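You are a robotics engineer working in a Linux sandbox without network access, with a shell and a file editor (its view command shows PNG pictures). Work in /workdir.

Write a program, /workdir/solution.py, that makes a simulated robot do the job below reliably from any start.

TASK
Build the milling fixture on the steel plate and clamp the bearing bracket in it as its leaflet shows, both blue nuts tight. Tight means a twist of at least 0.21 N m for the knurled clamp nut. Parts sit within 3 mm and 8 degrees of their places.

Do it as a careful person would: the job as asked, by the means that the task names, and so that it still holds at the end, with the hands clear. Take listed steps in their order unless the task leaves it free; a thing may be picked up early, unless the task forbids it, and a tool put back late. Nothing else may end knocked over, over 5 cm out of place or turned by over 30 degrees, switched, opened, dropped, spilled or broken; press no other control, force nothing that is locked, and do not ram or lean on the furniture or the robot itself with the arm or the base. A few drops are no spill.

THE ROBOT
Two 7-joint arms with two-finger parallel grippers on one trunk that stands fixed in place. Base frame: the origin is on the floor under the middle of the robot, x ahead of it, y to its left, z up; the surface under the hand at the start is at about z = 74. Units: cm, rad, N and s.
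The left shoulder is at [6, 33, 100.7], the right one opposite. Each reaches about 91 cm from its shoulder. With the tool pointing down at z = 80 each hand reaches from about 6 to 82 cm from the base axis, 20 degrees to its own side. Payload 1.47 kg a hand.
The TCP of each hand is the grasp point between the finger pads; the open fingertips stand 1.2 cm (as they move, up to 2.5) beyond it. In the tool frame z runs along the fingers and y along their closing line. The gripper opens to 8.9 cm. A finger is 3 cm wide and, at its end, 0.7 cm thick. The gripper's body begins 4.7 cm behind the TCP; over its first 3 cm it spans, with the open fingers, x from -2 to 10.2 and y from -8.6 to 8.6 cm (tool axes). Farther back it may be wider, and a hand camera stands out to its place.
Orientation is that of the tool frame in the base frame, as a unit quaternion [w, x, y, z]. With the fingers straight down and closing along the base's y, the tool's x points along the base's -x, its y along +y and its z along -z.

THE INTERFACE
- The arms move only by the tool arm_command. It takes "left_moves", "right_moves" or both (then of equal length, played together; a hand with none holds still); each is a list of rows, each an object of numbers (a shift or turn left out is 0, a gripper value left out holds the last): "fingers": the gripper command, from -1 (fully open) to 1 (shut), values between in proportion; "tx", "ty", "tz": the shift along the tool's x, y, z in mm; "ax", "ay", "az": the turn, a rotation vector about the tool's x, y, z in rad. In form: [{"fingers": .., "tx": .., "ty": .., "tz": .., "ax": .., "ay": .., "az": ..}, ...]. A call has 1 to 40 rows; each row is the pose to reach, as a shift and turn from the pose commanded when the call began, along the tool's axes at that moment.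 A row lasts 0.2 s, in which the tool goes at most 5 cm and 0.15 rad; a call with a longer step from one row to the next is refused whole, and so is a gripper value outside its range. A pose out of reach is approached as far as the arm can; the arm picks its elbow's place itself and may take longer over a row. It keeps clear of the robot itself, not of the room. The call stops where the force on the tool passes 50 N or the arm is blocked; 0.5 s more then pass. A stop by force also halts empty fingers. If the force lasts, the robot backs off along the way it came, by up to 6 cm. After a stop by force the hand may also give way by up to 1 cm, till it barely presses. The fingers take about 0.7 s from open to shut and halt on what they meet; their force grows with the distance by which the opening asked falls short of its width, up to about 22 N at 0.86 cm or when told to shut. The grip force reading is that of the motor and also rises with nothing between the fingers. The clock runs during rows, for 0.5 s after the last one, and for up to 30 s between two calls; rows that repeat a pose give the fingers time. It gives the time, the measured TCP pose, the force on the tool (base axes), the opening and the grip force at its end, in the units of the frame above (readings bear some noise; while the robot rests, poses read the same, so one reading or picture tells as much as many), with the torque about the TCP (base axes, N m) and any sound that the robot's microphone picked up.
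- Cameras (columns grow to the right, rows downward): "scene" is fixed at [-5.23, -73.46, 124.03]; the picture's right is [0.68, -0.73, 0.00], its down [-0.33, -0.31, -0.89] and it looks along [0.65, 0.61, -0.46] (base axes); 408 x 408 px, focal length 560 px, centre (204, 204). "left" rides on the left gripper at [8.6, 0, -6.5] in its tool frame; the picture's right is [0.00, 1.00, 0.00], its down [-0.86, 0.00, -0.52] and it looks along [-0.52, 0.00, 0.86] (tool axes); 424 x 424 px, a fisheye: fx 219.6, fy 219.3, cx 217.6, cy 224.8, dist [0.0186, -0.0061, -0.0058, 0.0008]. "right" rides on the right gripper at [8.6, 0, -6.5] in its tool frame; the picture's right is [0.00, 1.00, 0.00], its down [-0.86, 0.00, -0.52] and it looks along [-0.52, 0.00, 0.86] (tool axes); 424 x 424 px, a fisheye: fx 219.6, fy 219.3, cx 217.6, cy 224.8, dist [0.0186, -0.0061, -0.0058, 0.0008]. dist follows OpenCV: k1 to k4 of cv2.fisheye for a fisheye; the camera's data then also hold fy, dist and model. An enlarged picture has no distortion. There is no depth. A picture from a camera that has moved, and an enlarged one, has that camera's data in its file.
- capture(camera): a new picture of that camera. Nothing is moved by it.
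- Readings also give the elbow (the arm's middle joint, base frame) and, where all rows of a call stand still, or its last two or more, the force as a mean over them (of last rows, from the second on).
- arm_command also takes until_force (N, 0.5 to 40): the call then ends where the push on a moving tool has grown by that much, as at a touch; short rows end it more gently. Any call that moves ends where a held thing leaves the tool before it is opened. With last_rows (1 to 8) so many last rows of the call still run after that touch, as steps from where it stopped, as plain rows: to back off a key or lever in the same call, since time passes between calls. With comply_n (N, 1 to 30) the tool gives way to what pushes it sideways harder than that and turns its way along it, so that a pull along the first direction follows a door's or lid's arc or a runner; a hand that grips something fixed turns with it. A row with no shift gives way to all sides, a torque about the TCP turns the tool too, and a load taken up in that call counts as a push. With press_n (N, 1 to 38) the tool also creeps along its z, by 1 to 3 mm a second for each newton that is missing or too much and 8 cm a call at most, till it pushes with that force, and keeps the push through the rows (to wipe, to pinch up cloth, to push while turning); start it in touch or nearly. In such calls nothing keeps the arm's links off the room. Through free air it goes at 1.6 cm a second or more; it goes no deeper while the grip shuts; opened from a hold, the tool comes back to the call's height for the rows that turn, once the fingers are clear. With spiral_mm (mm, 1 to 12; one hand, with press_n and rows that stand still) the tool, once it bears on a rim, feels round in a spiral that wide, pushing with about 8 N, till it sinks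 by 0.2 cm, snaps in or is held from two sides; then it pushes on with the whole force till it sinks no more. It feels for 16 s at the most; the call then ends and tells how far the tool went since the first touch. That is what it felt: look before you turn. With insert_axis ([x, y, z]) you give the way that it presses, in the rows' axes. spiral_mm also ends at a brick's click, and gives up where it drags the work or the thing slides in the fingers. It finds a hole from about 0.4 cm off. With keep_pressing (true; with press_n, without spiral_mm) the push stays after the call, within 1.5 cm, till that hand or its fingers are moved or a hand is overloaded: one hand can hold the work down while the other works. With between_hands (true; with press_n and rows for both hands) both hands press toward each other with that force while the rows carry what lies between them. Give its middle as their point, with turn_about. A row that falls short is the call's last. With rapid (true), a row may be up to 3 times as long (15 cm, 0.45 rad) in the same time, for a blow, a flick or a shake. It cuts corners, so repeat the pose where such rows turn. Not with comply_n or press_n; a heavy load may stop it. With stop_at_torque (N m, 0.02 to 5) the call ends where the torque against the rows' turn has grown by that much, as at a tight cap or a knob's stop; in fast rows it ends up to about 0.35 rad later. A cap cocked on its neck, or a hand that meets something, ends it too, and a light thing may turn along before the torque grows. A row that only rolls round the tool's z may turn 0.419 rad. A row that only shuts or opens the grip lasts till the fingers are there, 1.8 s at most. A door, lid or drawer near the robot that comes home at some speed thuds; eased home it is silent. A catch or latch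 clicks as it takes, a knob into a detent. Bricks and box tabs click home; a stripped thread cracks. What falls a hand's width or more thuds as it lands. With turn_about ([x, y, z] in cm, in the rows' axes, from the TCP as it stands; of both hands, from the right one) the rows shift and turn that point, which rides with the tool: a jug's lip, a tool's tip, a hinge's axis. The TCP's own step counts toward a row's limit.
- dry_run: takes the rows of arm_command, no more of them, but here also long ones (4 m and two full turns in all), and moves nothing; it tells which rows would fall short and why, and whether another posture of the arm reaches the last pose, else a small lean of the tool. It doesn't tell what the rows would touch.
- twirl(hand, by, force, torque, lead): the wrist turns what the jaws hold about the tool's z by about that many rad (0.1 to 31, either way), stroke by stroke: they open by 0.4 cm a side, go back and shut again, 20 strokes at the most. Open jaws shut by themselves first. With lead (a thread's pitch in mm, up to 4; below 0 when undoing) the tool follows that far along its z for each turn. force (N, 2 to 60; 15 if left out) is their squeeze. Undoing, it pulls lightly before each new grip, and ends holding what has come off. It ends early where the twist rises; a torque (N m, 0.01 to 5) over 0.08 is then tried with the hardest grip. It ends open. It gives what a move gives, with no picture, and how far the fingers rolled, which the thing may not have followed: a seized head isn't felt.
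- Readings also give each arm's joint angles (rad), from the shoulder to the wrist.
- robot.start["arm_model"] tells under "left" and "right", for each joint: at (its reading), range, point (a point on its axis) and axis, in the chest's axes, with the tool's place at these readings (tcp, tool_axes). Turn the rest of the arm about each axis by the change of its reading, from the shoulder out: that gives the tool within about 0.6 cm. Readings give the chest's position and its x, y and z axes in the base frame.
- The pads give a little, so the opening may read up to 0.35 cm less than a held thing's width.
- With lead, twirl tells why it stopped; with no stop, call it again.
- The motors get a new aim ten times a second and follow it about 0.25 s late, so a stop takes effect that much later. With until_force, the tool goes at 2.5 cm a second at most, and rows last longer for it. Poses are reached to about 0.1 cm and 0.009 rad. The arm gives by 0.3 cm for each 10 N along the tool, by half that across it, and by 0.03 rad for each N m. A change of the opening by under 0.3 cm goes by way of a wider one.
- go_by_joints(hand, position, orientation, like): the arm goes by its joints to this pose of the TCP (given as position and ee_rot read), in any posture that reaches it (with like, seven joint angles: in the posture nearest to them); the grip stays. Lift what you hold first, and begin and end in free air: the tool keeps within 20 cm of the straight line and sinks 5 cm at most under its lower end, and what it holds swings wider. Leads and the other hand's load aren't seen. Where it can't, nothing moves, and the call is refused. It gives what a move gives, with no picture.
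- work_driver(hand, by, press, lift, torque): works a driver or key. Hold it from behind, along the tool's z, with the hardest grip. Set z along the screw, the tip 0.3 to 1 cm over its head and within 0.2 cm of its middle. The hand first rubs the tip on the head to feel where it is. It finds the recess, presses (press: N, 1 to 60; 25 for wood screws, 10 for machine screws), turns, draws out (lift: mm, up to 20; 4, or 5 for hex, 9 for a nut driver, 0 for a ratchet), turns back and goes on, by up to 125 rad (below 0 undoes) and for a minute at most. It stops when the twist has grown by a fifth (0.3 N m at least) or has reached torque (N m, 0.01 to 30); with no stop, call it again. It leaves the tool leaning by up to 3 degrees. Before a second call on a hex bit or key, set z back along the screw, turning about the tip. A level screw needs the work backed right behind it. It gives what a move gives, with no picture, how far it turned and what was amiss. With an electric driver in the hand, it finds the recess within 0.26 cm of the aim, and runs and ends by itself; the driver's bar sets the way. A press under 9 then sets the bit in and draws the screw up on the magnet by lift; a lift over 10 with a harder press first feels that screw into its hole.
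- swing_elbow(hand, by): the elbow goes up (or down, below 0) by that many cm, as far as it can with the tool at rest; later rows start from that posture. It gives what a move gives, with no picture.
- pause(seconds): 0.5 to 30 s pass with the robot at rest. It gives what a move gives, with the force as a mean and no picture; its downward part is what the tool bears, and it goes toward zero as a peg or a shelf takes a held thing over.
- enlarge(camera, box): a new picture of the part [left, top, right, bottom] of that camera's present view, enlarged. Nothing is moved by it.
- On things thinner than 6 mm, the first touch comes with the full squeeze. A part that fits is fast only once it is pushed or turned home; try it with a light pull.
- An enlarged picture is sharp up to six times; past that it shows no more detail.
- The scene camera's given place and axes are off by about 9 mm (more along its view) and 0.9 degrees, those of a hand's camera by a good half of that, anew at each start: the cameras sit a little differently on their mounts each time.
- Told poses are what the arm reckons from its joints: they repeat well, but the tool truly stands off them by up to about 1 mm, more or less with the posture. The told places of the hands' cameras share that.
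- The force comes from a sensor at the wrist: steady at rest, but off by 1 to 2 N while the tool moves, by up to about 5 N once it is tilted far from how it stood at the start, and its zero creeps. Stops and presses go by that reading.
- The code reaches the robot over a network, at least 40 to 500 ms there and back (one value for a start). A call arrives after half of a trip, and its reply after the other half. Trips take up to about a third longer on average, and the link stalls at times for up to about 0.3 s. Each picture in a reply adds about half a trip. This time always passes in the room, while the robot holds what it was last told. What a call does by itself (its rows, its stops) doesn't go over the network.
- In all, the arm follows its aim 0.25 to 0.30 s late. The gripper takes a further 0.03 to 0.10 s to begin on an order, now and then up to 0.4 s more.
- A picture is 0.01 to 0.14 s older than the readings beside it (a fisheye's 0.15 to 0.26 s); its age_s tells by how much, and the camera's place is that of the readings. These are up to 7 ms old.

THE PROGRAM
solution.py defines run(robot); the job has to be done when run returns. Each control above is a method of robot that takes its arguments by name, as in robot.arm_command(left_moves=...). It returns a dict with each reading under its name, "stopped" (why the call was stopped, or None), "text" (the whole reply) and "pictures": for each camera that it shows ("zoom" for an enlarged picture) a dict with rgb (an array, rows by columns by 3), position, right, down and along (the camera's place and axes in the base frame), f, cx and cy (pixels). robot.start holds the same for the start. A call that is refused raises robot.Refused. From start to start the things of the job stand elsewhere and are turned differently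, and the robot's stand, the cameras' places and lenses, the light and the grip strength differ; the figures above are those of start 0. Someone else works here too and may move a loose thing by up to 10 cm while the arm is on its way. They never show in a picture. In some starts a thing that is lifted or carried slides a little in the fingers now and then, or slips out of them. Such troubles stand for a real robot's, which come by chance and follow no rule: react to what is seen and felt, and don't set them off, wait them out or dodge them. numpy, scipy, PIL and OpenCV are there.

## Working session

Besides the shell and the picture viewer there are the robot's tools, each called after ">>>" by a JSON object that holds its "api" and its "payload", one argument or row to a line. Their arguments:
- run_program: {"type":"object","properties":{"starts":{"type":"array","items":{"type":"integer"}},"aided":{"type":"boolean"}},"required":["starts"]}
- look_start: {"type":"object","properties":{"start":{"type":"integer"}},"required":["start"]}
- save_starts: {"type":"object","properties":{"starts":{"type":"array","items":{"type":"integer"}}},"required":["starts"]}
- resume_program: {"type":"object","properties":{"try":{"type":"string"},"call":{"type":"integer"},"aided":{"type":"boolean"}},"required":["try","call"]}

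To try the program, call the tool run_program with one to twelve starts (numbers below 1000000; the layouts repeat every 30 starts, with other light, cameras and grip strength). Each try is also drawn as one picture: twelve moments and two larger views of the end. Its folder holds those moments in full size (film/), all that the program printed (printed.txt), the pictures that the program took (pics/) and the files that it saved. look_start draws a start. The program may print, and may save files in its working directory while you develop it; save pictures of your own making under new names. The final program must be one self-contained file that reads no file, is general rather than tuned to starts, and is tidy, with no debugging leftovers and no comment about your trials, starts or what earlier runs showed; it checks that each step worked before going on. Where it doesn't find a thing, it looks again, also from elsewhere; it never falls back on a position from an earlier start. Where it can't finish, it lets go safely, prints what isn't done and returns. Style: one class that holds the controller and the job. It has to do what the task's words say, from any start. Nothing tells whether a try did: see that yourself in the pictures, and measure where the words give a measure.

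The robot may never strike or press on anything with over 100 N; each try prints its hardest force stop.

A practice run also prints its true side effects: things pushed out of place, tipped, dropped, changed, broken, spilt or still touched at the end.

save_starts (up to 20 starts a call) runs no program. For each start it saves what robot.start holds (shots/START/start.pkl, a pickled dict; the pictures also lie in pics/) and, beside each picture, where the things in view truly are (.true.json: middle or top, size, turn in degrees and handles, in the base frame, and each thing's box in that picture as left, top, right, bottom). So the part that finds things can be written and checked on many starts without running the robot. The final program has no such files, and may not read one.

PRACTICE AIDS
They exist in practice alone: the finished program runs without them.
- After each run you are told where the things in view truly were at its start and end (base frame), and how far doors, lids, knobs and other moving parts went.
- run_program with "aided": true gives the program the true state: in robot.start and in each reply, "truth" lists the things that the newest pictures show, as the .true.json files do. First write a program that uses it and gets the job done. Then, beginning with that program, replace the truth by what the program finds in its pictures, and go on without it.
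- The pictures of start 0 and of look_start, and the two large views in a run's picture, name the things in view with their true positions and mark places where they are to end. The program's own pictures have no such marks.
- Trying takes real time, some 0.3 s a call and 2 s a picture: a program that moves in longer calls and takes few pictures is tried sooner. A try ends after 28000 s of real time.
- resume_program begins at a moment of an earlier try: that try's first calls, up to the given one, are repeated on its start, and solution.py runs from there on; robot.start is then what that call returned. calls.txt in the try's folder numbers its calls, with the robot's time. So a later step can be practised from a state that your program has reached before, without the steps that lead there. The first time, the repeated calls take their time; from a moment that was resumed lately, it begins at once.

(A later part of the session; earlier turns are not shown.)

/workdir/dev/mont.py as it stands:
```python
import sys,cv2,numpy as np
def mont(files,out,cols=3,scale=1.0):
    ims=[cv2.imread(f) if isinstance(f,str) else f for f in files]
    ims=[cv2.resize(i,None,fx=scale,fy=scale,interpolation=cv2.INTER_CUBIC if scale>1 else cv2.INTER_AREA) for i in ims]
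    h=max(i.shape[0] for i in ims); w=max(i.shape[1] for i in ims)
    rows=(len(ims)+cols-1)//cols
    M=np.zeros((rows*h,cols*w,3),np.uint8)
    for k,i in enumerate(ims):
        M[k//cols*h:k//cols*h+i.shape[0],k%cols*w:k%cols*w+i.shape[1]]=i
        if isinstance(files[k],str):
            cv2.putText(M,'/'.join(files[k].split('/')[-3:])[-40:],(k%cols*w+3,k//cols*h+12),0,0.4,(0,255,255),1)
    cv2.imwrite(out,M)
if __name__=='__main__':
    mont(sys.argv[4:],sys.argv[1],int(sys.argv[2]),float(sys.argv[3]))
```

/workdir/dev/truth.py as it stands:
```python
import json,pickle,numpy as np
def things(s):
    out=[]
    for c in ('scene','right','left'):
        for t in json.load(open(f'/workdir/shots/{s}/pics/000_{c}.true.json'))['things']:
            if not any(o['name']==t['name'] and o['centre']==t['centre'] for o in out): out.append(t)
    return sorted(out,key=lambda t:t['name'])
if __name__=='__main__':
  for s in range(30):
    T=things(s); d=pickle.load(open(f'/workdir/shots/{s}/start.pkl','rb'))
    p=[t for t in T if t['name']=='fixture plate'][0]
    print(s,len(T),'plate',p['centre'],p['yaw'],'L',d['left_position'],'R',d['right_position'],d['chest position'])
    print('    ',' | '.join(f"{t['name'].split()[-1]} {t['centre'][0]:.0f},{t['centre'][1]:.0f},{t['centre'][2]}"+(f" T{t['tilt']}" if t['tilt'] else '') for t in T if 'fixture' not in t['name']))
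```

```bash
cd /workdir; python3 - <<'E'
import sys; sys.path.insert(0,'dev')
from truth import *
for s in range(21,30):
    T=things(s); d=pickle.load(open(f'/workdir/shots/{s}/start.pkl','rb'))
    p=[t for t in T if t['name']=='fixture plate']
    print(s,len(T),'plate',p and (p[0]['centre'],p[0]['yaw']),'L',d['left_position'],'R',d['right_position'],d['chest position'])
    print('    ',' | '.join(f"{t['name'].split()[-1]} {t['centre'][0]:.0f},{t['centre'][1]:.0f},{t['centre'][2]}"+(f" T{t['tilt']}" if t['tilt'] else '') for t in T if 'fixture' not in t['name']))
for s in range(30):
    d=pickle.load(open(f'/workdir/shots/{s}/start.pkl','rb'))
    print(s,d['left_ee_rot'],d['right_ee_rot'],d['left_joint angles'],d['right_joint angles'], d['pictures']['left']['f'],d['pictures']['left']['rgb'].shape, d['pictures']['left']['cx'],d['pictures']['right']['cx'])
print([t for t in things(19) if 'leaf' in t['name']])
E
python3 dev/mont.py dev/m.png 4 1 $(for i in 18 19 20 21 22 23 24 25 26 27 28 29; do echo shots/$i/pics/000_scene.png; done)
```

```text
21 15 plate [] L [43.57, 32.27, 100.98] R [45.05, -10.64, 102.41] [-0.01, 0.0, 100.71]
     bracket 58,3,76.5 | strap 74,-20,75.4 | strap 59,-9,75.4 | post 85,26,77.0 | post 74,45,76.2 | nut 69,-22,75.7 | nut 62,16,75.7 | pin 59,24,76.9 | pin 56,18,76.1 | pad 74,23,76.1 | pad 62,28,76.1 | pad 64,45,75.3 T180 | washer 70,-11,75.9 | washer 70,-16,75.9
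22 16 plate ([62.0, -3.0, 78.3], -90.0) L [41.16, 33.34, 106.34] R [37.79, -10.28, 108.93] [0.01, -0.0, 100.7]
     bracket 48,6,76.5 | strap 46,-23,75.4 | strap 69,-33,75.4 | post 57,36,76.2 | post 62,36,76.2 | nut 40,-12,74.9 | nut 57,-38,75.3 T60 | pin 69,35,76.1 | pin 65,32,76.1 | pad 52,31,76.1 | pad 74,20,75.3 | pad 45,27,76.1 | washer 55,-21,75.9 | washer 55,-26,75.9
23 16 plate ([62.0, 2.0, 78.3], -90.0) L [38.23, 26.06, 108.82] R [45.2, -10.06, 103.93] [-0.01, -0.01, 100.7]
     bracket 47,15,76.5 | strap 54,-30,75.4 | strap 69,-24,75.4 | post 69,18,77.0 | post 48,32,75.8 T90 | nut 48,1,75.7 | nut 43,-26,75.7 | pin 74,12,76.1 | pin 62,37,76.1 | pad 71,32,76.1 T180 | pad 44,8,76.1 | pad 44,34,76.1 | washer 55,-16,75.9 | washer 55,-22,75.9
24 16 plate ([72.0, 2.0, 78.3], -90.0) L [39.99, 23.31, 109.9] R [48.53, -10.47, 101.65] [-0.01, -0.01, 100.71]
     bracket 57,-1,76.5 | strap 81,-18,75.4 | strap 71,-31,75.4 | post 52,19,76.2 | post 64,38,76.2 | nut 65,-26,75.7 | nut 51,-15,75.0 T5 | pin 70,38,76.1 | pin 83,12,76.1 | pad 53,10,76.1 | pad 49,9,75.3 | pad 76,36,75.3 | washer 65,-16,75.9 | washer 65,-22,75.9
25 16 plate ([62.0, -8.0, 78.3], -90.0) L [42.06, 19.28, 103.63] R [34.79, -17.92, 109.94] [0.01, -0.01, 100.7]
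     bracket 42,-8,76.5 | strap 69,-27,75.4 | strap 56,-39,75.4 | post 72,-1,77.0 | post 42,7,77.0 | nut 40,-36,74.9 | nut 66,-43,75.3 T29 | pin 46,29,76.1 | pin 50,-17,76.9 | pad 68,13,76.1 | pad 50,7,76.1 | pad 72,-6,75.3 | washer 55,-26,75.9 | washer 55,-32,75.9
26 16 plate ([62.0, 2.0, 78.3], -90.0) L [38.67, 25.41, 106.97] R [45.45, -8.7, 104.44] [0.02, -0.0, 100.7]
     bracket 48,2,76.5 | strap 63,-33,75.1 T15 | strap 65,-20,75.4 | post 74,24,76.2 | post 61,38,76.2 | nut 45,-9,75.7 | nut 40,-2,75.4 T90 | pin 74,16,76.1 | pin 39,5,74.7 T90 | pad 74,30,75.3 | pad 71,26,76.1 | pad 45,25,76.1 | washer 55,-16,75.9 | washer 55,-22,75.9
27 16 plate [] L [49.37, 42.93, 99.22] R [38.95, -4.09, 109.79] [-0.01, 0.01, 100.69]
     bracket 50,15,76.5 | strap 50,4,75.4 | strap 45,-13,75.1 T9 | jaw 71,64,75.1 | post 74,43,76.2 | post 52,38,75.8 T90 | nut 79,2,75.4 T90 | nut 53,-4,75.7 | pin 53,34,76.9 | pin 68,45,74.8 T90 | pad 57,17,76.1 | pad 62,23,76.1 | pad 54,30,76.1 | jaw 71,58,75.1 | washer 60,-11,75.9 | washer 60,-16,75.9
28 16 plate [] L [57.56, 24.75, 99.38] R [44.54, -12.58, 101.48] [-0.01, 0.02, 100.7]
     bracket 54,-8,76.5 | strap 72,-26,75.4 | strap 49,-20,75.4 | post 52,11,77.0 | post 50,5,77.0 | nut 46,-8,75.0 T4 | nut 72,-41,75.7 | pin 71,31,76.1 | pin 81,19,74.7 T90 | pad 58,27,75.3 | pad 48,10,76.1 | pad 49,0,76.1 | jaw 71,43,75.1 | washer 60,-26,75.9 | washer 60,-32,75.9
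29 16 plate ([62.0, -13.0, 78.3], -90.0) L [38.72, 5.96, 107.74] R [37.47, -27.24, 108.39] [0.01, 0.02, 100.7]
     bracket 48,-13,76.5 | strap 65,-32,75.4 | strap 62,-39,75.4 | post 64,3,77.0 | post 75,10,75.0 T90 | nut 45,-27,75.7 | nut 48,-43,75.7 | pin 45,-1,76.9 | pin 70,14,75.5 T90 | pad 42,7,75.3 | pad 48,-22,76.1 | pad 42,-21,76.1 | washer 55,-31,75.9 | washer 55,-36,75.9
0 [0.0, 0.001, 1.0, 0.0] [0.001, 0.0, 1.0, 0.0] [0.696, -0.236, -0.234, 1.981, -0.054, 1.389, -2.663] [1.333, -0.684, -0.794, 2.234, -0.473, 1.442, -2.41] 219.6 (424, 424, 3) 217.6 217.6
1 [-0.001, 0.0, 1.0, 0.0] [0.0, 0.0, 1.0, 0.0] [0.661, -0.37, -0.283, 2.241, -0.105, 1.26, -2.712] [1.449, -0.375, -0.873, 2.073, -0.293, 1.326, -2.457] 219.6 (424, 424, 3) 217.6 217.6
2 [0.0, 0.0, 1.0, 0.0] [0.0, 0.0, 1.0, 0.001] [0.695, -0.241, -0.237, 2.0, -0.058, 1.375, -2.665] [1.037, -0.426, -0.372, 2.073, -0.15, 1.466, -2.429] 219.6 (424, 424, 3) 217.6 217.6
3 [0.0, 0.0, 1.0, 0.0] [0.0, 0.0, 1.0, 0.0] [1.442, -0.651, -0.873, 2.22, -0.492, 1.4, -2.368] [0.768, -0.239, -0.098, 1.946, -0.023, 1.433, -2.464] 219.6 (424, 424, 3) 217.6 217.6
4 [0.0, 0.0, 1.0, 0.0] [0.0, -0.001, 1.0, -0.001] [0.703, -0.159, -0.215, 2.093, -0.037, 1.204, -2.637] [1.454, -0.475, -0.855, 2.059, -0.358, 1.417, -2.428] 219.6 (424, 424, 3) 217.6 217.6
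5 [-0.001, 0.001, 1.0, -0.001] [0.0, 0.0, 1.0, 0.0] [-0.606, -0.276, -0.309, 2.147, -0.087, 1.26, 2.262] [0.632, -0.161, 0.068, 1.957, 0.01, 1.346, -2.445] 219.6 (424, 424, 3) 217.6 217.6
6 [0.0, 0.0, 1.0, 0.0] [0.0, -0.001, 1.0, 0.0] [0.634, -0.291, -0.407, 2.241, -0.124, 1.171, -2.85] [0.485, -0.007, 0.094, 1.932, 0.0, 1.216, -2.564] 219.6 (424, 424, 3) 217.6 217.6
7 [0.0, 0.0, 1.0, 0.0] [0.0, 0.0, 1.0, 0.0] [1.065, -0.424, -0.389, 2.042, -0.157, 1.497, -2.423] [1.454, -0.307, -0.883, 2.063, -0.246, 1.286, -2.475] 219.6 (424, 424, 3) 217.6 217.6
8 [0.001, 0.0, 1.0, 0.0] [0.0, 0.0, 1.0, 0.0] [1.199, -0.742, -0.89, 2.227, -0.559, 1.456, -2.611] [0.932, -0.171, -0.429, 2.094, -0.077, 1.204, -2.606] 219.6 (424, 424, 3) 217.6 217.6
9 [0.0, 0.0, 1.0, 0.0] [0.001, 0.001, 1.0, 0.0] [0.578, -0.136, 0.136, 1.927, 0.019, 1.349, -2.433] [1.304, -0.745, -0.702, 2.096, -0.456, 1.649, -2.431] 219.6 (424, 424, 3) 217.6 217.6
10 [0.0, 0.0, 1.0, 0.0] [0.001, 0.001, 1.0, 0.0] [0.492, -0.044, 0.054, 2.016, 0.003, 1.168, -2.595] [1.752, -0.571, -1.484, 1.843, -0.579, 1.388, -2.737] 219.6 (424, 424, 3) 217.6 217.6
11 [0.0, 0.0, 1.0, 0.0] [0.0, -0.001, 1.0, 0.0] [0.478, -0.106, 0.037, 1.923, 0.003, 1.323, -2.628] [-0.785, -0.262, -0.031, 2.15, -0.009, 1.253, 2.327] 219.6 (424, 424, 3) 217.6 217.6
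12 [0.0, 0.0, 1.0, 0.0] [0.0, 0.0, 1.0, 0.0] [1.072, -0.445, -0.403, 2.108, -0.171, 1.45, -2.417] [1.395, -0.59, -0.829, 2.169, -0.428, 1.412, -2.412] 219.6 (424, 424, 3) 217.6 217.6
13 [0.001, 0.0, 1.0, 0.0] [0.0, -0.002, 1.0, 0.0] [1.466, -0.663, -0.829, 2.093, -0.471, 1.538, -2.368] [0.805, -0.269, -0.14, 1.983, -0.037, 1.424, -2.468] 219.6 (424, 424, 3) 217.6 217.6
14 [0.002, 0.0, 1.0, 0.0] [0.0, 0.001, 1.0, 0.0] [0.7, -0.229, -0.236, 2.026, -0.056, 1.337, -2.658] [1.456, -0.335, -0.911, 2.159, -0.281, 1.206, -2.466] 219.6 (424, 424, 3) 217.6 217.6
15 [0.0, 0.0, 1.0, -0.001] [0.0, -0.001, 1.0, 0.0] [0.634, -0.447, -0.279, 2.164, -0.12, 1.41, -2.742] [1.452, -0.353, -0.871, 2.054, -0.278, 1.328, -2.463] 219.6 (424, 424, 3) 217.6 217.6
16 [0.0, -0.001, 1.0, 0.0] [0.001, 0.0, 1.0, 0.0] [1.073, -0.471, -0.408, 2.105, -0.182, 1.477, -2.416] [1.456, -0.468, -0.848, 2.033, -0.351, 1.436, -2.429] 219.6 (424, 424, 3) 217.6 217.6
17 [0.001, -0.001, 1.0, 0.001] [0.001, 0.0, 1.0, 0.0] [1.382, -0.339, -1.04, 2.093, -0.311, 1.239, -2.669] [-1.141, 0.539, 1.616, 1.876, -0.557, 1.332, -2.512] 219.6 (424, 424, 3) 217.6 217.6
18 [-0.001, 0.0, 1.0, 0.0] [0.0, -0.001, 1.0, -0.001] [0.621, -0.208, -0.396, 2.11, -0.084, 1.225, -2.882] [0.422, 0.003, 0.079, 1.841, -0.002, 1.297, -2.642] 219.6 (424, 424, 3) 217.6 217.6
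19 [0.0, -0.001, 1.0, 0.0] [0.001, 0.001, 1.0, 0.0] [0.716, -0.147, -0.211, 1.955, -0.031, 1.33, -2.627] [1.958, -0.75, -1.529, 1.737, -0.754, 1.478, -2.609] 219.6 (424, 424, 3) 217.6 217.6
20 [0.0, 0.0, 1.0, 0.0] [0.001, 0.0, 1.0, 0.0] [0.703, -0.197, -0.227, 2.047, -0.045, 1.286, -2.648] [1.349, -0.635, -0.77, 2.129, -0.428, 1.504, -2.426] 219.6 (424, 424, 3) 217.6 217.6
21 [0.0, -0.001, 1.0, 0.001] [0.0, 0.0, 1.0, 0.0] [0.913, -0.492, -0.749, 2.248, -0.344, 1.285, -2.812] [0.525, -0.094, -0.005, 1.981, 0.0, 1.255, -2.621] 219.6 (424, 424, 3) 217.6 217.6
22 [0.0, 0.0, 1.0, 0.0] [0.0, 0.0, 1.0, 0.0] [-0.476, -0.469, 0.368, 2.178, 0.166, 1.408, 2.969] [0.887, -0.304, -0.222, 1.991, -0.066, 1.447, -2.459] 219.6 (424, 424, 3) 217.6 217.6
23 [0.001, -0.002, 1.0, 0.002] [0.001, 0.0, 1.0, 0.0] [1.436, -0.845, -0.759, 2.122, -0.548, 1.686, -2.334] [0.531, -0.086, 0.0, 1.929, 0.0, 1.297, -2.613] 219.6 (424, 424, 3) 217.6 217.6
24 [0.0, 0.0, 1.0, 0.0] [0.0, 0.001, 1.0, 0.0] [1.056, -0.522, -0.571, 2.058, -0.272, 1.536, -2.585] [0.415, 0.012, 0.073, 1.883, -0.002, 1.244, -2.653] 219.6 (424, 424, 3) 217.6 217.6
25 [0.0, 0.0, 1.0, 0.0] [0.0, 0.001, 1.0, 0.0] [0.677, -0.328, -0.269, 2.161, -0.089, 1.299, -2.697] [1.049, -0.569, -0.4, 2.131, -0.211, 1.543, -2.428] 219.6 (424, 424, 3) 217.6 217.6
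26 [0.001, -0.001, 1.0, 0.0] [0.0, 0.0, 1.0, 0.0] [1.426, -0.829, -0.782, 2.169, -0.55, 1.621, -2.337] [0.459, -0.056, 0.091, 1.88, 0.005, 1.316, -2.594] 219.6 (424, 424, 3) 217.6 217.6
27 [0.0, -0.001, 1.0, 0.0] [0.0, 0.0, 1.0, 0.0] [-0.703, -0.108, 0.459, 2.073, 0.052, 1.166, 2.875] [0.653, -0.133, 0.061, 1.81, 0.009, 1.463, -2.429] 219.6 (424, 424, 3) 217.6 217.6
28 [0.0, 0.0, 1.0, 0.0] [0.0, 0.0, 1.0, 0.0] [2.152, -0.579, -1.696, 1.738, -0.588, 1.361, -2.573] [0.738, -0.143, -0.236, 2.054, -0.035, 1.227, -2.625] 219.6 (424, 424, 3) 217.6 217.6
29 [0.0, 0.0, 1.0, 0.0] [0.0, 0.0, 1.0, -0.001] [0.578, -0.185, 0.101, 1.923, 0.019, 1.403, -2.468] [1.271, -0.803, -0.695, 2.168, -0.482, 1.637, -2.431] 219.6 (424, 424, 3) 217.6 217.6
[{'name': 'leaflet', 'centre': [87.7, -20.9, 87.3], 'size': [42.0, 19.3, 26.5], 'yaw': -85.0, 'tilt': 0, 'foot_top_z': [74.0, 100.5], 'box': [0, 64, 144, 252]}]
```

View /workdir/dev/m.png

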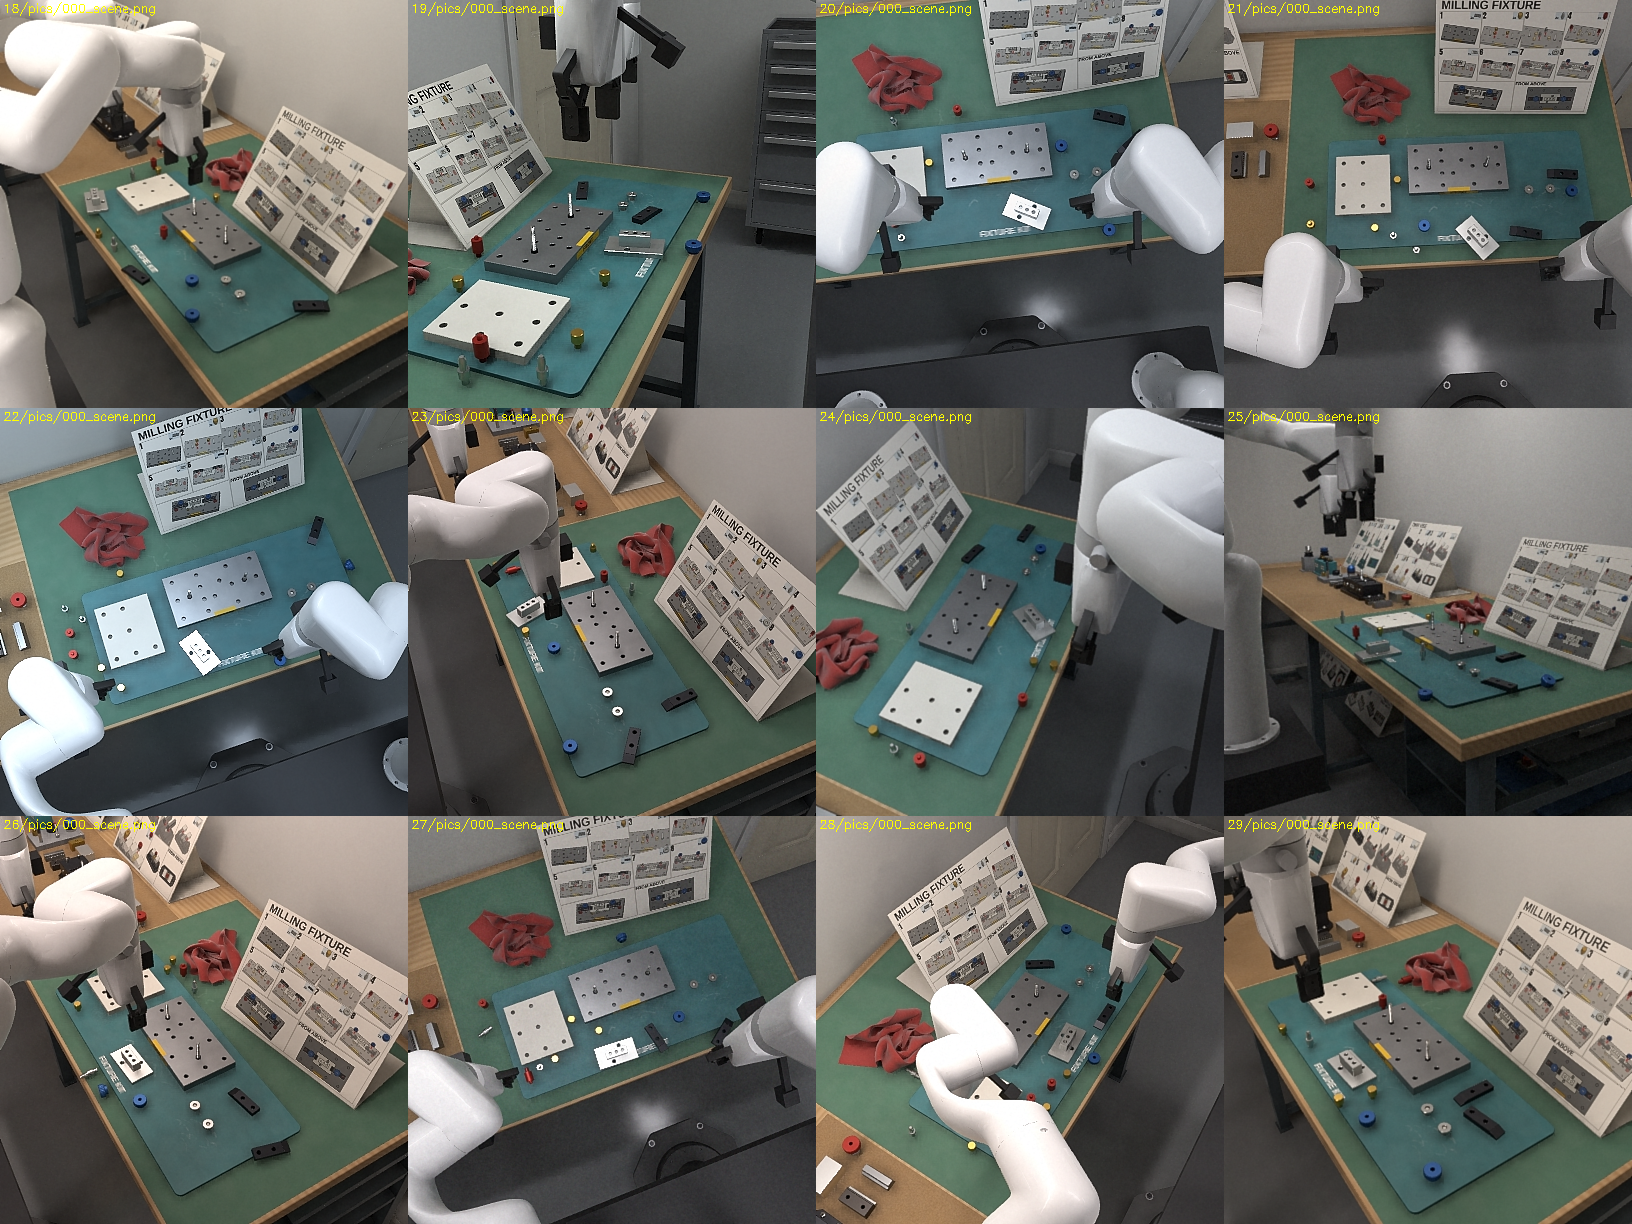

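```bash
cd /workdir; cat > solution.py <<'E'
import numpy as np, cv2, time
def run(robot):
    def save(n,p): cv2.imwrite(n+'.png',p['rgb'][:,:,::-1])
    r=robot.enlarge(camera='scene',box=[120,0,408,180]); print(r['text']); print({k:v for k,v in r['pictures']['zoom'].items() if k!='rgb'}, r['pictures']['zoom']['rgb'].shape)
    for i,(x,y) in enumerate([(222,30),(285,30),(335,30),(222,75),(285,75),(335,75)]):
        r=robot.enlarge(camera='scene',box=[x-5,y,x+63,y+68]); print(r['clock'])
    r=robot.enlarge(camera='right',box=[150,150,250,250]); print(r['text']); print({k:v for k,v in r['pictures']['zoom'].items() if k!='rgb'}, r['pictures']['zoom']['rgb'].shape)
    r=robot.enlarge(camera='right',box=[0,0,424,424]); print(r['text']); print({k:v for k,v in r['pictures']['zoom'].items() if k!='rgb'}, r['pictures']['zoom']['rgb'].shape)
    r=robot.enlarge(camera='right',box=[50,100,350,250]); print(r['text']); print({k:v for k,v in r['pictures']['zoom'].items() if k!='rgb'}, r['pictures']['zoom']['rgb'].shape)
    r=robot.capture(camera='right'); print(r['text'], r.keys())
    r=robot.arm_command(right_moves=[{'tz':10}]); print(r['text'], r.keys(), r['pictures'].keys())
    print(robot.dry_run(right_moves=[{'tx':-600}]))
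    print(dir(robot))
E
```

```text
(no output)
```

>>> {"api": "run_program", "payload": {
  "starts": [8]
}}

```text
start 8: the program crashed; ended at 0 s after 2 calls; force stops 0; side effects: none; picture: runs/003_start8/film.png
truly, at the start (base frame, cm): rest pad middle [52.6, 24.7, 76.1], turned -77.0 degrees; rest pad middle [45.7, 15.2, 75.3], turned 128.0 degrees; rest pad middle [79.2, 27.5, 75.3], turned -95.0 degrees; locating pin middle [75.0, 38.0, 76.1], turned 1.0 degrees; locating pin middle [75.0, 32.4, 76.9], turned -45.0 degrees; heel post middle [67.5, 41.0, 76.2], turned -40.0 degrees; heel post middle [74.9, 24.5, 77.0], turned -23.0 degrees; bearing bracket middle [54.4, 6.5, 76.5], turned -77.0 degrees; clamping strap middle [68.0, -31.1, 75.4], turned -37.0 degrees; thick washer middle [60.0, -16.0, 75.9], turned -90.0 degrees; clamping strap middle [48.0, -20.0, 75.4], turned 0.0 degrees; thick washer middle [60.0, -21.5, 75.9], turned -90.0 degrees; knurled clamp nut middle [46.1, 5.3, 75.3], turned -96.0 degrees; knurled clamp nut middle [48.2, -7.9, 75.7], turned -143.0 degrees; fixture plate middle [67.0, 2.0, 78.3], turned -90.0 degrees; fixture kit board middle [62.0, 2.0, 75.2], turned -90.0 degrees
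truly, at the end (base frame, cm): rest pad middle [52.6, 24.7, 76.1], turned -77.0 degrees; rest pad middle [45.7, 15.2, 75.3], turned 128.0 degrees; rest pad middle [79.2, 27.5, 75.3], turned -95.0 degrees; locating pin middle [75.0, 38.0, 76.1], turned 1.0 degrees; locating pin middle [75.0, 32.4, 76.9], turned -45.0 degrees; heel post middle [67.5, 41.0, 76.2], turned -40.0 degrees; heel post middle [74.9, 24.5, 77.0], turned -23.0 degrees; bearing bracket middle [54.4, 6.5, 76.5], turned -77.0 degrees; clamping strap middle [68.0, -31.1, 75.4], turned -37.0 degrees; thick washer middle [60.0, -16.0, 75.9], turned -90.0 degrees; clamping strap middle [48.0, -20.0, 75.4], turned 0.0 degrees; thick washer middle [60.0, -21.5, 75.9], turned -90.0 degrees; knurled clamp nut middle [46.1, 5.3, 75.3], turned -96.0 degrees; knurled clamp nut middle [48.2, -7.9, 75.7], turned -143.0 degrees; fixture plate middle [67.0, 2.0, 78.3], turned -90.0 degrees; fixture kit board middle [62.0, 2.0, 75.2], turned -90.0 degrees
1.42 times; it has an f, cx and cy of its own
{'position': array([ 31.47,   5.26, 177.28]), 'right': array([ 0.1285, -0.9917,  0.    ]), 'down': array([-0.9558, -0.1239, -0.2668]), 'along': array([ 0.2646,  0.0343, -0.9637]), 'f': 563.5, 'cx': 119.0, 'cy': 289.0, 'age_s': 0.091} (408, 408, 3)
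Traceback (most recent call last):
  File "solution.py", line 6, in run
    r=robot.enlarge(camera='scene',box=[x-5,y,x+63,y+68]); print(r['clock'])
                                                                 ~^^^^^^^^^
KeyError: 'clock'
```

```bash
cd /workdir; cat > dev/base.py <<'E'
import numpy as np, cv2, time, pickle, math
from scipy.spatial.transform import Rotation as Rot
def q2R(q): return Rot.from_quat([q[1],q[2],q[3],q[0]]).as_matrix()
def R2q(R):
    q=Rot.from_matrix(R).as_quat(); return [q[3],q[0],q[1],q[2]]
def rz(a): return Rot.from_rotvec([0,0,a]).as_matrix()
def ry(a): return Rot.from_rotvec([0,a,0]).as_matrix()
def rx(a): return Rot.from_rotvec([a,0,0]).as_matrix()
DOWN=np.diag([-1.,1,-1])
class B:
    def __init__(s,robot):
        s.r=robot; s.st=dict(robot.start); s.n=0
        s.cmd={h:(np.array(s.st[h+'_position'],float),q2R(s.st[h+'_ee_rot'])) for h in('left','right')}
    def upd(s,r):
        for k,v in r.items(): s.st[k]=v
        return r
    def pose(s,h): return np.array(s.st[h+'_position'],float),q2R(s.st[h+'_ee_rot'])
    def rows(s,h,p,R,step=4.5,rstep=0.14,f=None):
        p0,R0=s.cmd[h]
        d=R0.T@(np.array(p)-p0); w=Rot.from_matrix(R0.T@R).as_rotvec()
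        n=max(1,int(np.ceil(max(np.linalg.norm(d)/step,np.linalg.norm(w)/rstep))))
        out=[]
        for i in range(1,n+1):
            a=d*i/n*10;b=w*i/n
            r=dict(tx=a[0],ty=a[1],tz=a[2],ax=b[0],ay=b[1],az=b[2])
            r={k:float(v) for k,v in r.items()}
            if f is not None: r['fingers']=f
            out.append(r)
        return out
    def go(s,h,p,R,step=4.5,f=None,hold=0,**kw):
        rows=s.rows(h,p,R,step,f=f); rows+=[rows[-1]]*hold
        r=s.upd(s.r.arm_command(**{h+'_moves':rows},**kw))
        s.cmd[h]=(np.array(p,float),R)
        if r['stopped'] or np.linalg.norm(s.pose(h)[0]-p)>0.5:
            print('STOP/short',h,p,r['stopped'],s.pose(h)[0], r['text'][:300]); s.cmd[h]=s.pose(h)
        return r
    def zoom(s,cam,box,name=None):
        r=s.r.enlarge(camera=cam,box=[int(b) for b in box]); p=r['pictures']['zoom']
        if name: s.save(name,p)
        return p
    def cap(s,cam,name=None):
        r=s.r.capture(camera=cam); p=r['pictures'][cam]
        if name: s.save(name,p)
        return p
    def save(s,name,p):
        cv2.imwrite(name+'.png',p['rgb'][:,:,::-1]); pickle.dump(p,open(name+'.pkl','wb'))
E
cat dev/base.py > solution.py; cat >> solution.py <<'E'
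def run(robot):
    b=B(robot)
    t=time.time()
    r=robot.enlarge(camera='right',box=[150,150,250,250]); print(r['text']); print({k:v for k,v in r['pictures']['zoom'].items() if k!='rgb'}, r['pictures']['zoom']['rgb'].shape,time.time()-t)
    r=robot.enlarge(camera='right',box=[0,0,424,424]); print(r['text']); print({k:v for k,v in r['pictures']['zoom'].items() if k!='rgb'}, r['pictures']['zoom']['rgb'].shape,time.time()-t)
    r=robot.enlarge(camera='right',box=[50,100,350,250]); print(r['text']); print({k:v for k,v in r['pictures']['zoom'].items() if k!='rgb'}, r['pictures']['zoom']['rgb'].shape,time.time()-t)
    r=robot.capture(camera='right'); print(r['text'], r.keys(),time.time()-t)
    r=b.go('right',[55,-14,108],ry(-0.45)@DOWN); print(r['text'], r.keys(), r['pictures'].keys(),time.time()-t)
    b.cap('right','full')
    for i,(x,y) in enumerate([(110,200),(180,200),(250,200),(110,260),(180,260),(250,260),(110,140),(180,140),(250,140)]):
        b.zoom('right',[x,y,x+80,y+80],'z%d'%i)
    print(robot.dry_run(right_moves=[{'tx':-600}]))
    print(dir(robot))
E
```

```text
(no output)
```

>>> {"api": "run_program", "payload": {
  "starts": [8]
}}

```text
start 8: the program ran to its end; ended at 4 s after 16 calls; force stops 0; side effects: none; picture: runs/004_start8/film.png
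truly, at the start (base frame, cm): rest pad middle [52.6, 24.7, 76.1], turned -77.0 degrees; rest pad middle [45.7, 15.2, 75.3], turned 128.0 degrees; rest pad middle [79.2, 27.5, 75.3], turned -95.0 degrees; locating pin middle [75.0, 38.0, 76.1], turned 1.0 degrees; locating pin middle [75.0, 32.4, 76.9], turned -45.0 degrees; heel post middle [67.5, 41.0, 76.2], turned -40.0 degrees; heel post middle [74.9, 24.5, 77.0], turned -23.0 degrees; bearing bracket middle [54.4, 6.5, 76.5], turned -77.0 degrees; clamping strap middle [68.0, -31.1, 75.4], turned -37.0 degrees; thick washer middle [60.0, -16.0, 75.9], turned -90.0 degrees; clamping strap middle [48.0, -20.0, 75.4], turned 0.0 degrees; thick washer middle [60.0, -21.5, 75.9], turned -90.0 degrees; knurled clamp nut middle [46.1, 5.3, 75.3], turned -96.0 degrees; knurled clamp nut middle [48.2, -7.9, 75.7], turned -143.0 degrees; fixture plate middle [67.0, 2.0, 78.3], turned -90.0 degrees; fixture kit board middle [62.0, 2.0, 75.2], turned -90.0 degrees
truly, at the end (base frame, cm): rest pad middle [52.6, 24.7, 76.1], turned -77.0 degrees; rest pad middle [45.7, 15.2, 75.3], turned 128.0 degrees; rest pad middle [79.2, 27.5, 75.3], turned -95.0 degrees; locating pin middle [75.0, 38.0, 76.1], turned 1.0 degrees; locating pin middle [75.0, 32.4, 76.9], turned -45.0 degrees; heel post middle [67.5, 41.0, 76.2], turned -40.0 degrees; heel post middle [74.9, 24.5, 77.0], turned -23.0 degrees; bearing bracket middle [54.4, 6.5, 76.5], turned -77.0 degrees; clamping strap middle [68.0, -31.1, 75.4], turned -37.0 degrees; thick washer middle [60.0, -16.0, 75.9], turned -90.0 degrees; clamping strap middle [48.0, -20.0, 75.4], turned 0.0 degrees; thick washer middle [60.0, -21.5, 75.9], turned -90.0 degrees; knurled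 clamp nut middle [46.1, 5.3, 75.3], turned -96.0 degrees; knurled clamp nut middle [48.2, -7.9, 75.7], turned -143.0 degrees; fixture plate middle [67.0, 2.0, 78.3], turned -90.0 degrees; fixture kit board middle [62.0, 2.0, 75.2], turned -90.0 degrees
, 'cx': 211.8, 'cy': 211.8, 'age_s': 0.195} (424, 424, 3) 2.3276572227478027
1.02 times; it has an f, cx and cy of its own
{'position': array([ 35.65, -13.5 , 107.12]), 'right': array([1.2e-03, 1.0e+00, 2.0e-04]), 'down': array([ 0.8554, -0.0012,  0.5179]), 'along': array([ 5.179e-01, -4.000e-04, -8.554e-01]), 'f': 224.3, 'cx': 248.2, 'cy': 288.4, 'age_s': 0.201} (424, 424, 3) 3.2165894508361816
taken dict_keys(['stopped', 'text', 'taken', 'pictures']) 4.101234674453735
clock: 2.0
left_position: [42.19, 32.75, 102.56]
left_ee_rot: [0.001, 0.0, 1.0, 0.0]
left_force: [-0.2, -0.1, 0.1]
left_ft_torque: [0.02, -0.04, 0.0]
left_gripper_width: 8.9
left_grasp_force: 0.1
left_joint angles: [1.199, -0.742, -0.89, 2.227, -0.559, 1.456, -2.611]
left_elbow: [3.5, 50.72, 124.51]
right_position: [55.02, -13.99, 107.97]
right_ee_rot: [0.221, 0.0, 0.975, 0.002]
right_force: [0.3, 0.4, 0.2]
right_ft_torque: [-0.04, 0.06, -0.03]
right_gripper_width: 8.9
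right_grasp_force: 0.0
right_joint angles: [0.867, -0.162, -0.407, 2.023, -0.326, 0.885, -2.531]
right_elbow: [7.59, -34.3, 130.4]
right joints allow a turn about the tool's z of: [5.585, -0.524]
chest position: [-0.01, -0.0, 100.7]
chest axes: [[1.0, 0.0, 0.0], [0.0, 1.0, 0.0], [0.0, 0.0, 1.0]] dict_keys(['stopped', 'text', 'clock', 'left_position', 'left_ee_rot', 'left_force', 'left_ft_torque', 'left_gripper_width', 'left_grasp_force', 'left_joint angles', 'left_elbow', 'right_position', 'right_ee_rot', 'right_force', 'right_ft_torque', 'right_gripper_width', 'right_grasp_force', 'right_joint angles', 'right_elbow', "right joints allow a turn about the tool's z of", 'chest position', 'chest axes', 'pictures']) dict_keys([]) 5.808576345443726
{'stopped': None, 'text': 'right hand would fall short: row 1 (row 1: the arm is stretched; short by 38.1 cm and 0.0 rad; no clear posture reaches the last pose from here)', 'right hand would fall short': 'row 1 (row 1: the arm is stretched; short by 38.1 cm and 0.0 rad; no clear posture reaches the last pose from here)', 'pictures': {}}
['Refused', '__class__', '__delattr__', '__dict__', '__dir__', '__doc__', '__eq__', '__firstlineno__', '__format__', '__ge__', '__getattr__', '__getattribute__', '__getstate__', '__gt__', '__hash__', '__init__', '__init_subclass__', '__le__', '__lt__', '__module__', '__ne__', '__new__', '__reduce__', '__reduce_ex__', '__repr__', '__setattr__', '__sizeof__', '__static_attributes__', '__str__', '__subclasshook__', '__weakref__', '_answer', '_n', 'start']
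```

```bash
cd /workdir; ls -R runs/004_start8 | head -80; cat runs/004_start8/printed.txt | head -20; cat runs/004_start8/calls.txt; R=runs/004_start8; python3 dev/mont.py dev/m.png 4 1 $R/full.png $R/z6.png $R/z7.png $R/z8.png $R/z0.png $R/z1.png $R/z2.png $R/z3.png $R/z4.png $R/z5.png
```

```text
runs/004_start8:
calls.txt
film
film.png
full.pkl
full.png
pics
printed.txt
solution.py
z0.pkl
z0.png
z1.pkl
z1.png
z2.pkl
z2.png
z3.pkl
z3.png
z4.pkl
z4.png
z5.pkl
z5.png
z6.pkl
z6.png
z7.pkl
z7.png
z8.pkl
z8.png

runs/004_start8/film:
00_0s.png
01_0s.png
02_0s.png
03_0s.png
04_0s.png
05_0s.png
06_4s.png
07_4s.png
08_4s.png
09_4s.png
10_4s.png
11_4s.png

runs/004_start8/pics:
000_left.json
000_left.png
000_right.json
000_right.png
000_scene.json
000_scene.png
001_zoom.json
001_zoom.png
002_zoom.json
002_zoom.png
003_zoom.json
003_zoom.png
004_right.json
004_right.png
006_right.json
006_right.png
007_zoom.json
007_zoom.png
008_zoom.json
008_zoom.png
009_zoom.json
009_zoom.png
010_zoom.json
010_zoom.png
011_zoom.json
011_zoom.png
012_zoom.json
012_zoom.png
013_zoom.json
013_zoom.png
014_zoom.json
014_zoom.png
015_zoom.json
015_zoom.png
3.98 times; it has an f, cx and cy of its own
{'position': array([ 35.65, -13.49, 107.12]), 'right': array([1.4e-03, 1.0e+00, 2.0e-04]), 'down': array([ 0.8555, -0.0014,  0.5177]), 'along': array([ 5.177e-01, -6.000e-04, -8.555e-01]), 'f': 874.4, 'cx': 288.6, 'cy': 319.7, 'age_s': 0.212} (424, 424, 3) 1.3276300430297852
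0.45 times; it has an f, cx and cy of its own
{'position': array([ 35.65, -13.5 , 107.12]), 'right': array([1.5e-03, 1.0e+00, 2.0e-04]), 'down': array([ 0.8555, -0.0014,  0.5177]), 'along': array([ 5.177e-01, -6.000e-04, -8.555e-01]), 'f': 98.8, 'cx': 211.8, 'cy': 211.8, 'age_s': 0.195} (424, 424, 3) 2.3276572227478027
1.02 times; it has an f, cx and cy of its own
{'position': array([ 35.65, -13.5 , 107.12]), 'right': array([1.2e-03, 1.0e+00, 2.0e-04]), 'down': array([ 0.8554, -0.0012,  0.5179]), 'along': array([ 5.179e-01, -4.000e-04, -8.554e-01]), 'f': 224.3, 'cx': 248.2, 'cy': 288.4, 'age_s': 0.201} (424, 424, 3) 3.2165894508361816
taken dict_keys(['stopped', 'text', 'taken', 'pictures']) 4.101234674453735
clock: 2.0
left_position: [42.19, 32.75, 102.56]
left_ee_rot: [0.001, 0.0, 1.0, 0.0]
left_force: [-0.2, -0.1, 0.1]
left_ft_torque: [0.02, -0.04, 0.0]
left_gripper_width: 8.9
left_grasp_force: 0.1
left_joint angles: [1.199, -0.742, -0.89, 2.227, -0.559, 1.456, -2.611]
left_elbow: [3.5, 50.72, 124.51]
right_position: [55.02, -13.99, 107.97]
right_ee_rot: [0.221, 0.0, 0.975, 0.002]
right_force: [0.3, 0.4, 0.2]
right_ft_torque: [-0.04, 0.06, -0.03]
1 0.1 s enlarge
2 0.2 s enlarge
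3 0.4 s enlarge
4 0.5 s capture
5 2.0 s arm_command
6 2.1 s capture
7 2.3 s enlarge
8 2.4 s enlarge
9 2.6 s enlarge
10 2.7 s enlarge
11 2.9 s enlarge
12 3.0 s enlarge
13 3.2 s enlarge
14 3.4 s enlarge
15 3.6 s enlarge
16 3.7 s dry_run
```

View /workdir/dev/m.png

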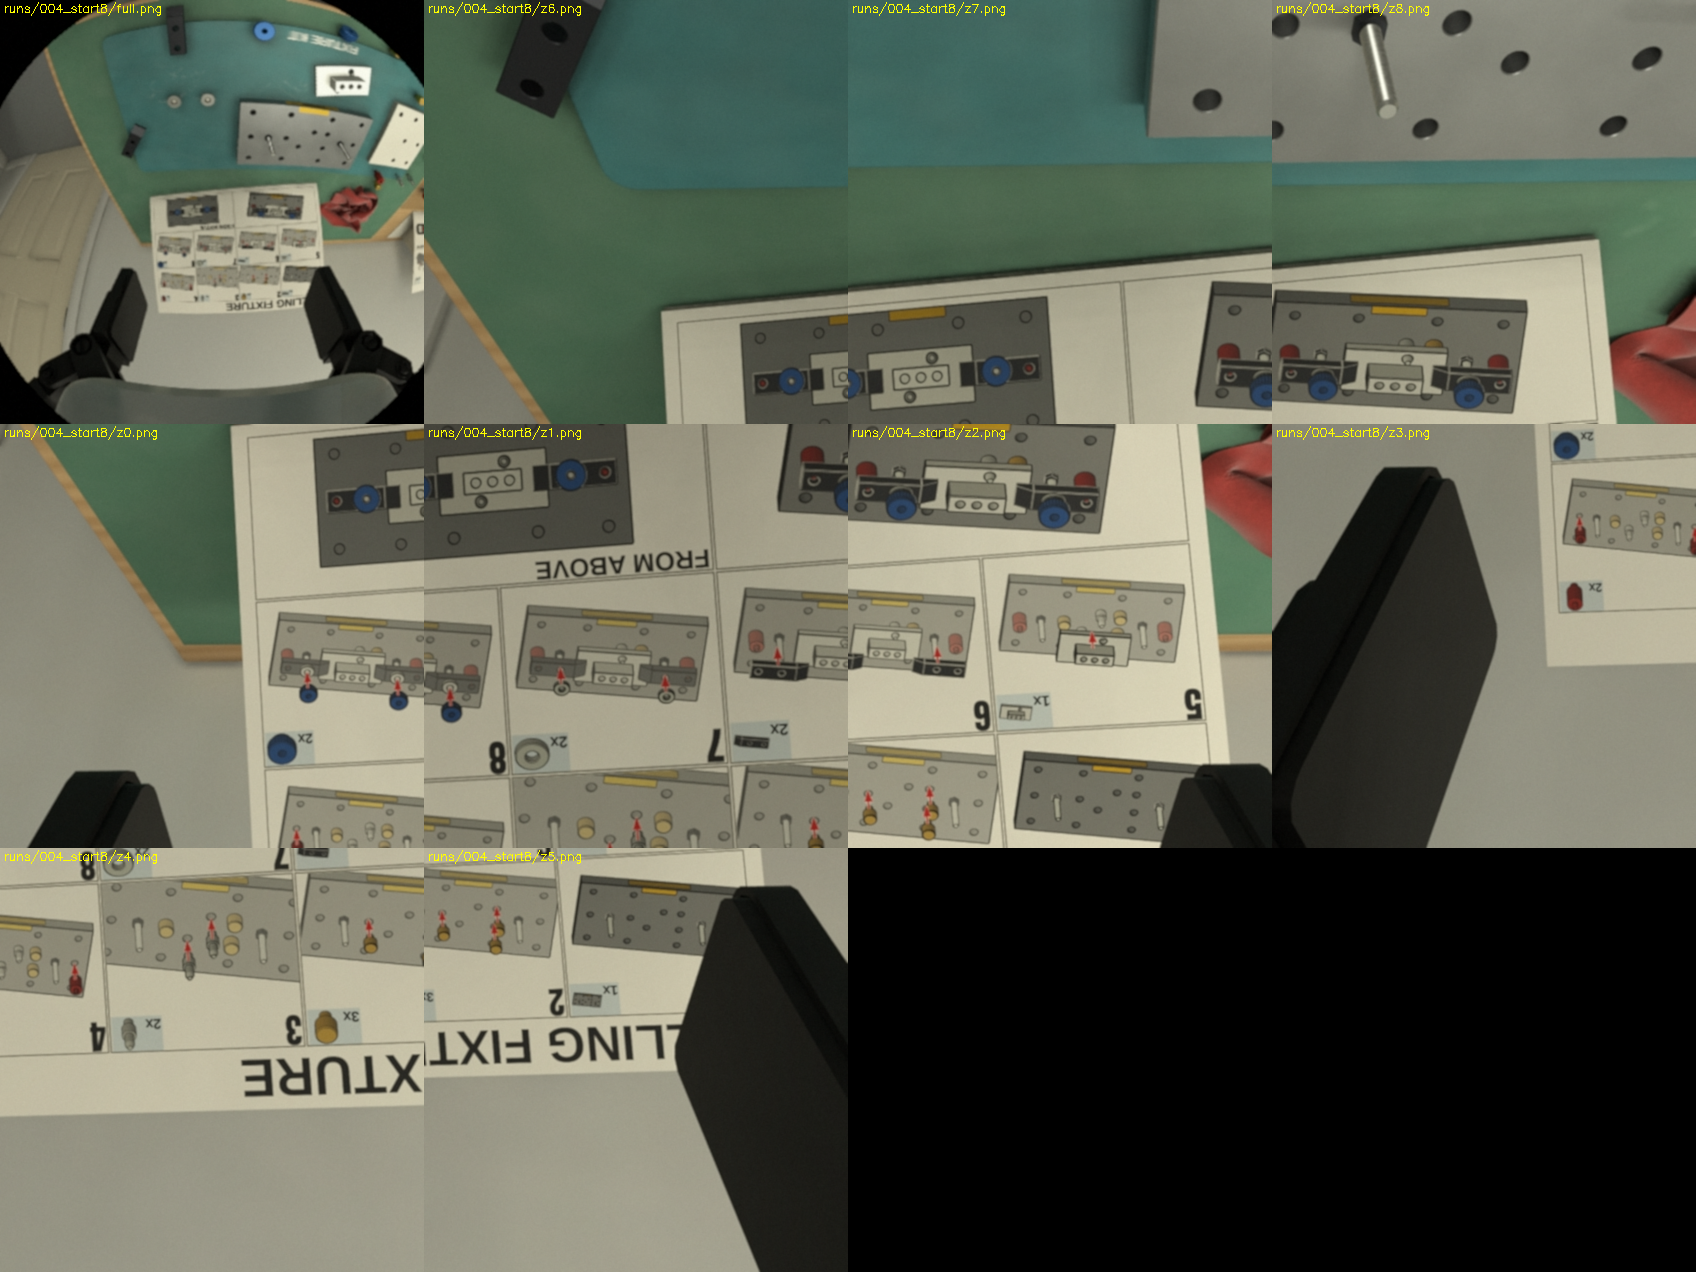

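```bash
cd /workdir; cat >> dev/base.py <<'E'
    def campose(s,h):
        p,R=s.pose(h); c=s.r.start['pictures'][h]
        p0=np.array(s.r.start[h+'_position']);R0=q2R(s.r.start[h+'_ee_rot'])
        return p+R@R0.T@(c['position']-p0), R@R0.T@np.array([c['right'],c['down'],c['along']]).T
    def pix(s,h,P):
        c,C=s.campose(h); m=s.r.start['pictures'][h]
        v=(np.atleast_2d(P)-c)@C
        r=np.hypot(v[:,0],v[:,1]); t=np.arctan2(r,v[:,2]); k=m['dist']
        td=t*(1+k[0]*t**2+k[1]*t**4+k[2]*t**6+k[3]*t**8)
        return np.c_[m['cx']+m['f']*td*v[:,0]/r, m['cy']+m['fy']*td*v[:,1]/r]
    def zoomat(s,h,P,size,name=None):
        c,C=s.campose(h); u=s.pix(h,P)[0]; w=size/np.linalg.norm(np.array(P)-c)*220/2
        w=max(w,20)
        return s.zoom(h,[max(0,u[0]-w),max(0,u[1]-w),min(424,u[0]+w),min(424,u[1]+w)],name)
    def camto(s,h,c,R,**kw):
        return s.go(h,np.array(c)-R@[8.6,0,-6.5],R,**kw)
E
cat dev/base.py > solution.py; cat >> solution.py <<'E'
def run(robot):
    b=B(robot)
    print(robot.start['truth'])
    b.camto('right',[68,-11,104],ry(-0.5)@DOWN,hold=1)
    b.cap('right','full')
    k=0
    for y in range(110,330,65):
        for x in range(60,360,65):
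            b.zoom('right',[x,y,x+75,y+75],'z%d'%k); k+=1
    b.go('right',[60,-11,100],DOWN)
    b.camto('right',[67,2,100],ry(0.54)@DOWN,hold=1)
    b.cap('right','pfull')
    k=0
    for y in (-9,-3,3,9):
        for x in (-3.5,3.5):
            b.zoomat('right',[67+x,2+y,76.8],9,'p%d'%k); k+=1
    b.camto('right',[54.4,6.5,98],ry(0.54)@DOWN,hold=1)
    b.zoomat('right',[54.4,6.5,76],13,'bracket')
    b.zoomat('right',[46.1,5.3,75.3],6,'nutedge')
    b.zoomat('right',[48.2,-7.9,75.7],6,'nut')
    b.zoomat('right',[45.7,15.2,75.3],6,'pad')
    b.camto('right',[52,-20,94],ry(0.54)@DOWN,hold=1)
    b.zoomat('right',[48,-20,75.4],10,'strap')
    b.zoomat('right',[60,-16,75.9],5,'washer')
    b.camto('right',[48,-20,88],DOWN,hold=1)
    b.zoomat('right',[68,-31,75.4],10,'strap2')
    b.zoomat('right',[60,-16,75.9],5,'washer2')
    b.zoomat('right',[48.2,-7.9,75.7],6,'nut2')
    b.zoomat('right',[54.4,6.5,76],13,'bracket2')
    b.zoomat('right',[67,-5,79],9,'stud')
    b.go('right',[50,-20,100],DOWN)
    b.camto('left',[58,32,86],ry(-0.3)@DOWN,hold=1)
    for n,P in dict(pin=[75,38,76.1],pin2=[75,32.4,76.9],post=[67.5,41,76.2],post2=[74.9,24.5,77],pad2=[79.2,27.5,75.3]).items():
        b.zoomat('left',P,6,n)
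    b.cap('left','lfull')
E
```

```text
(no output)
```

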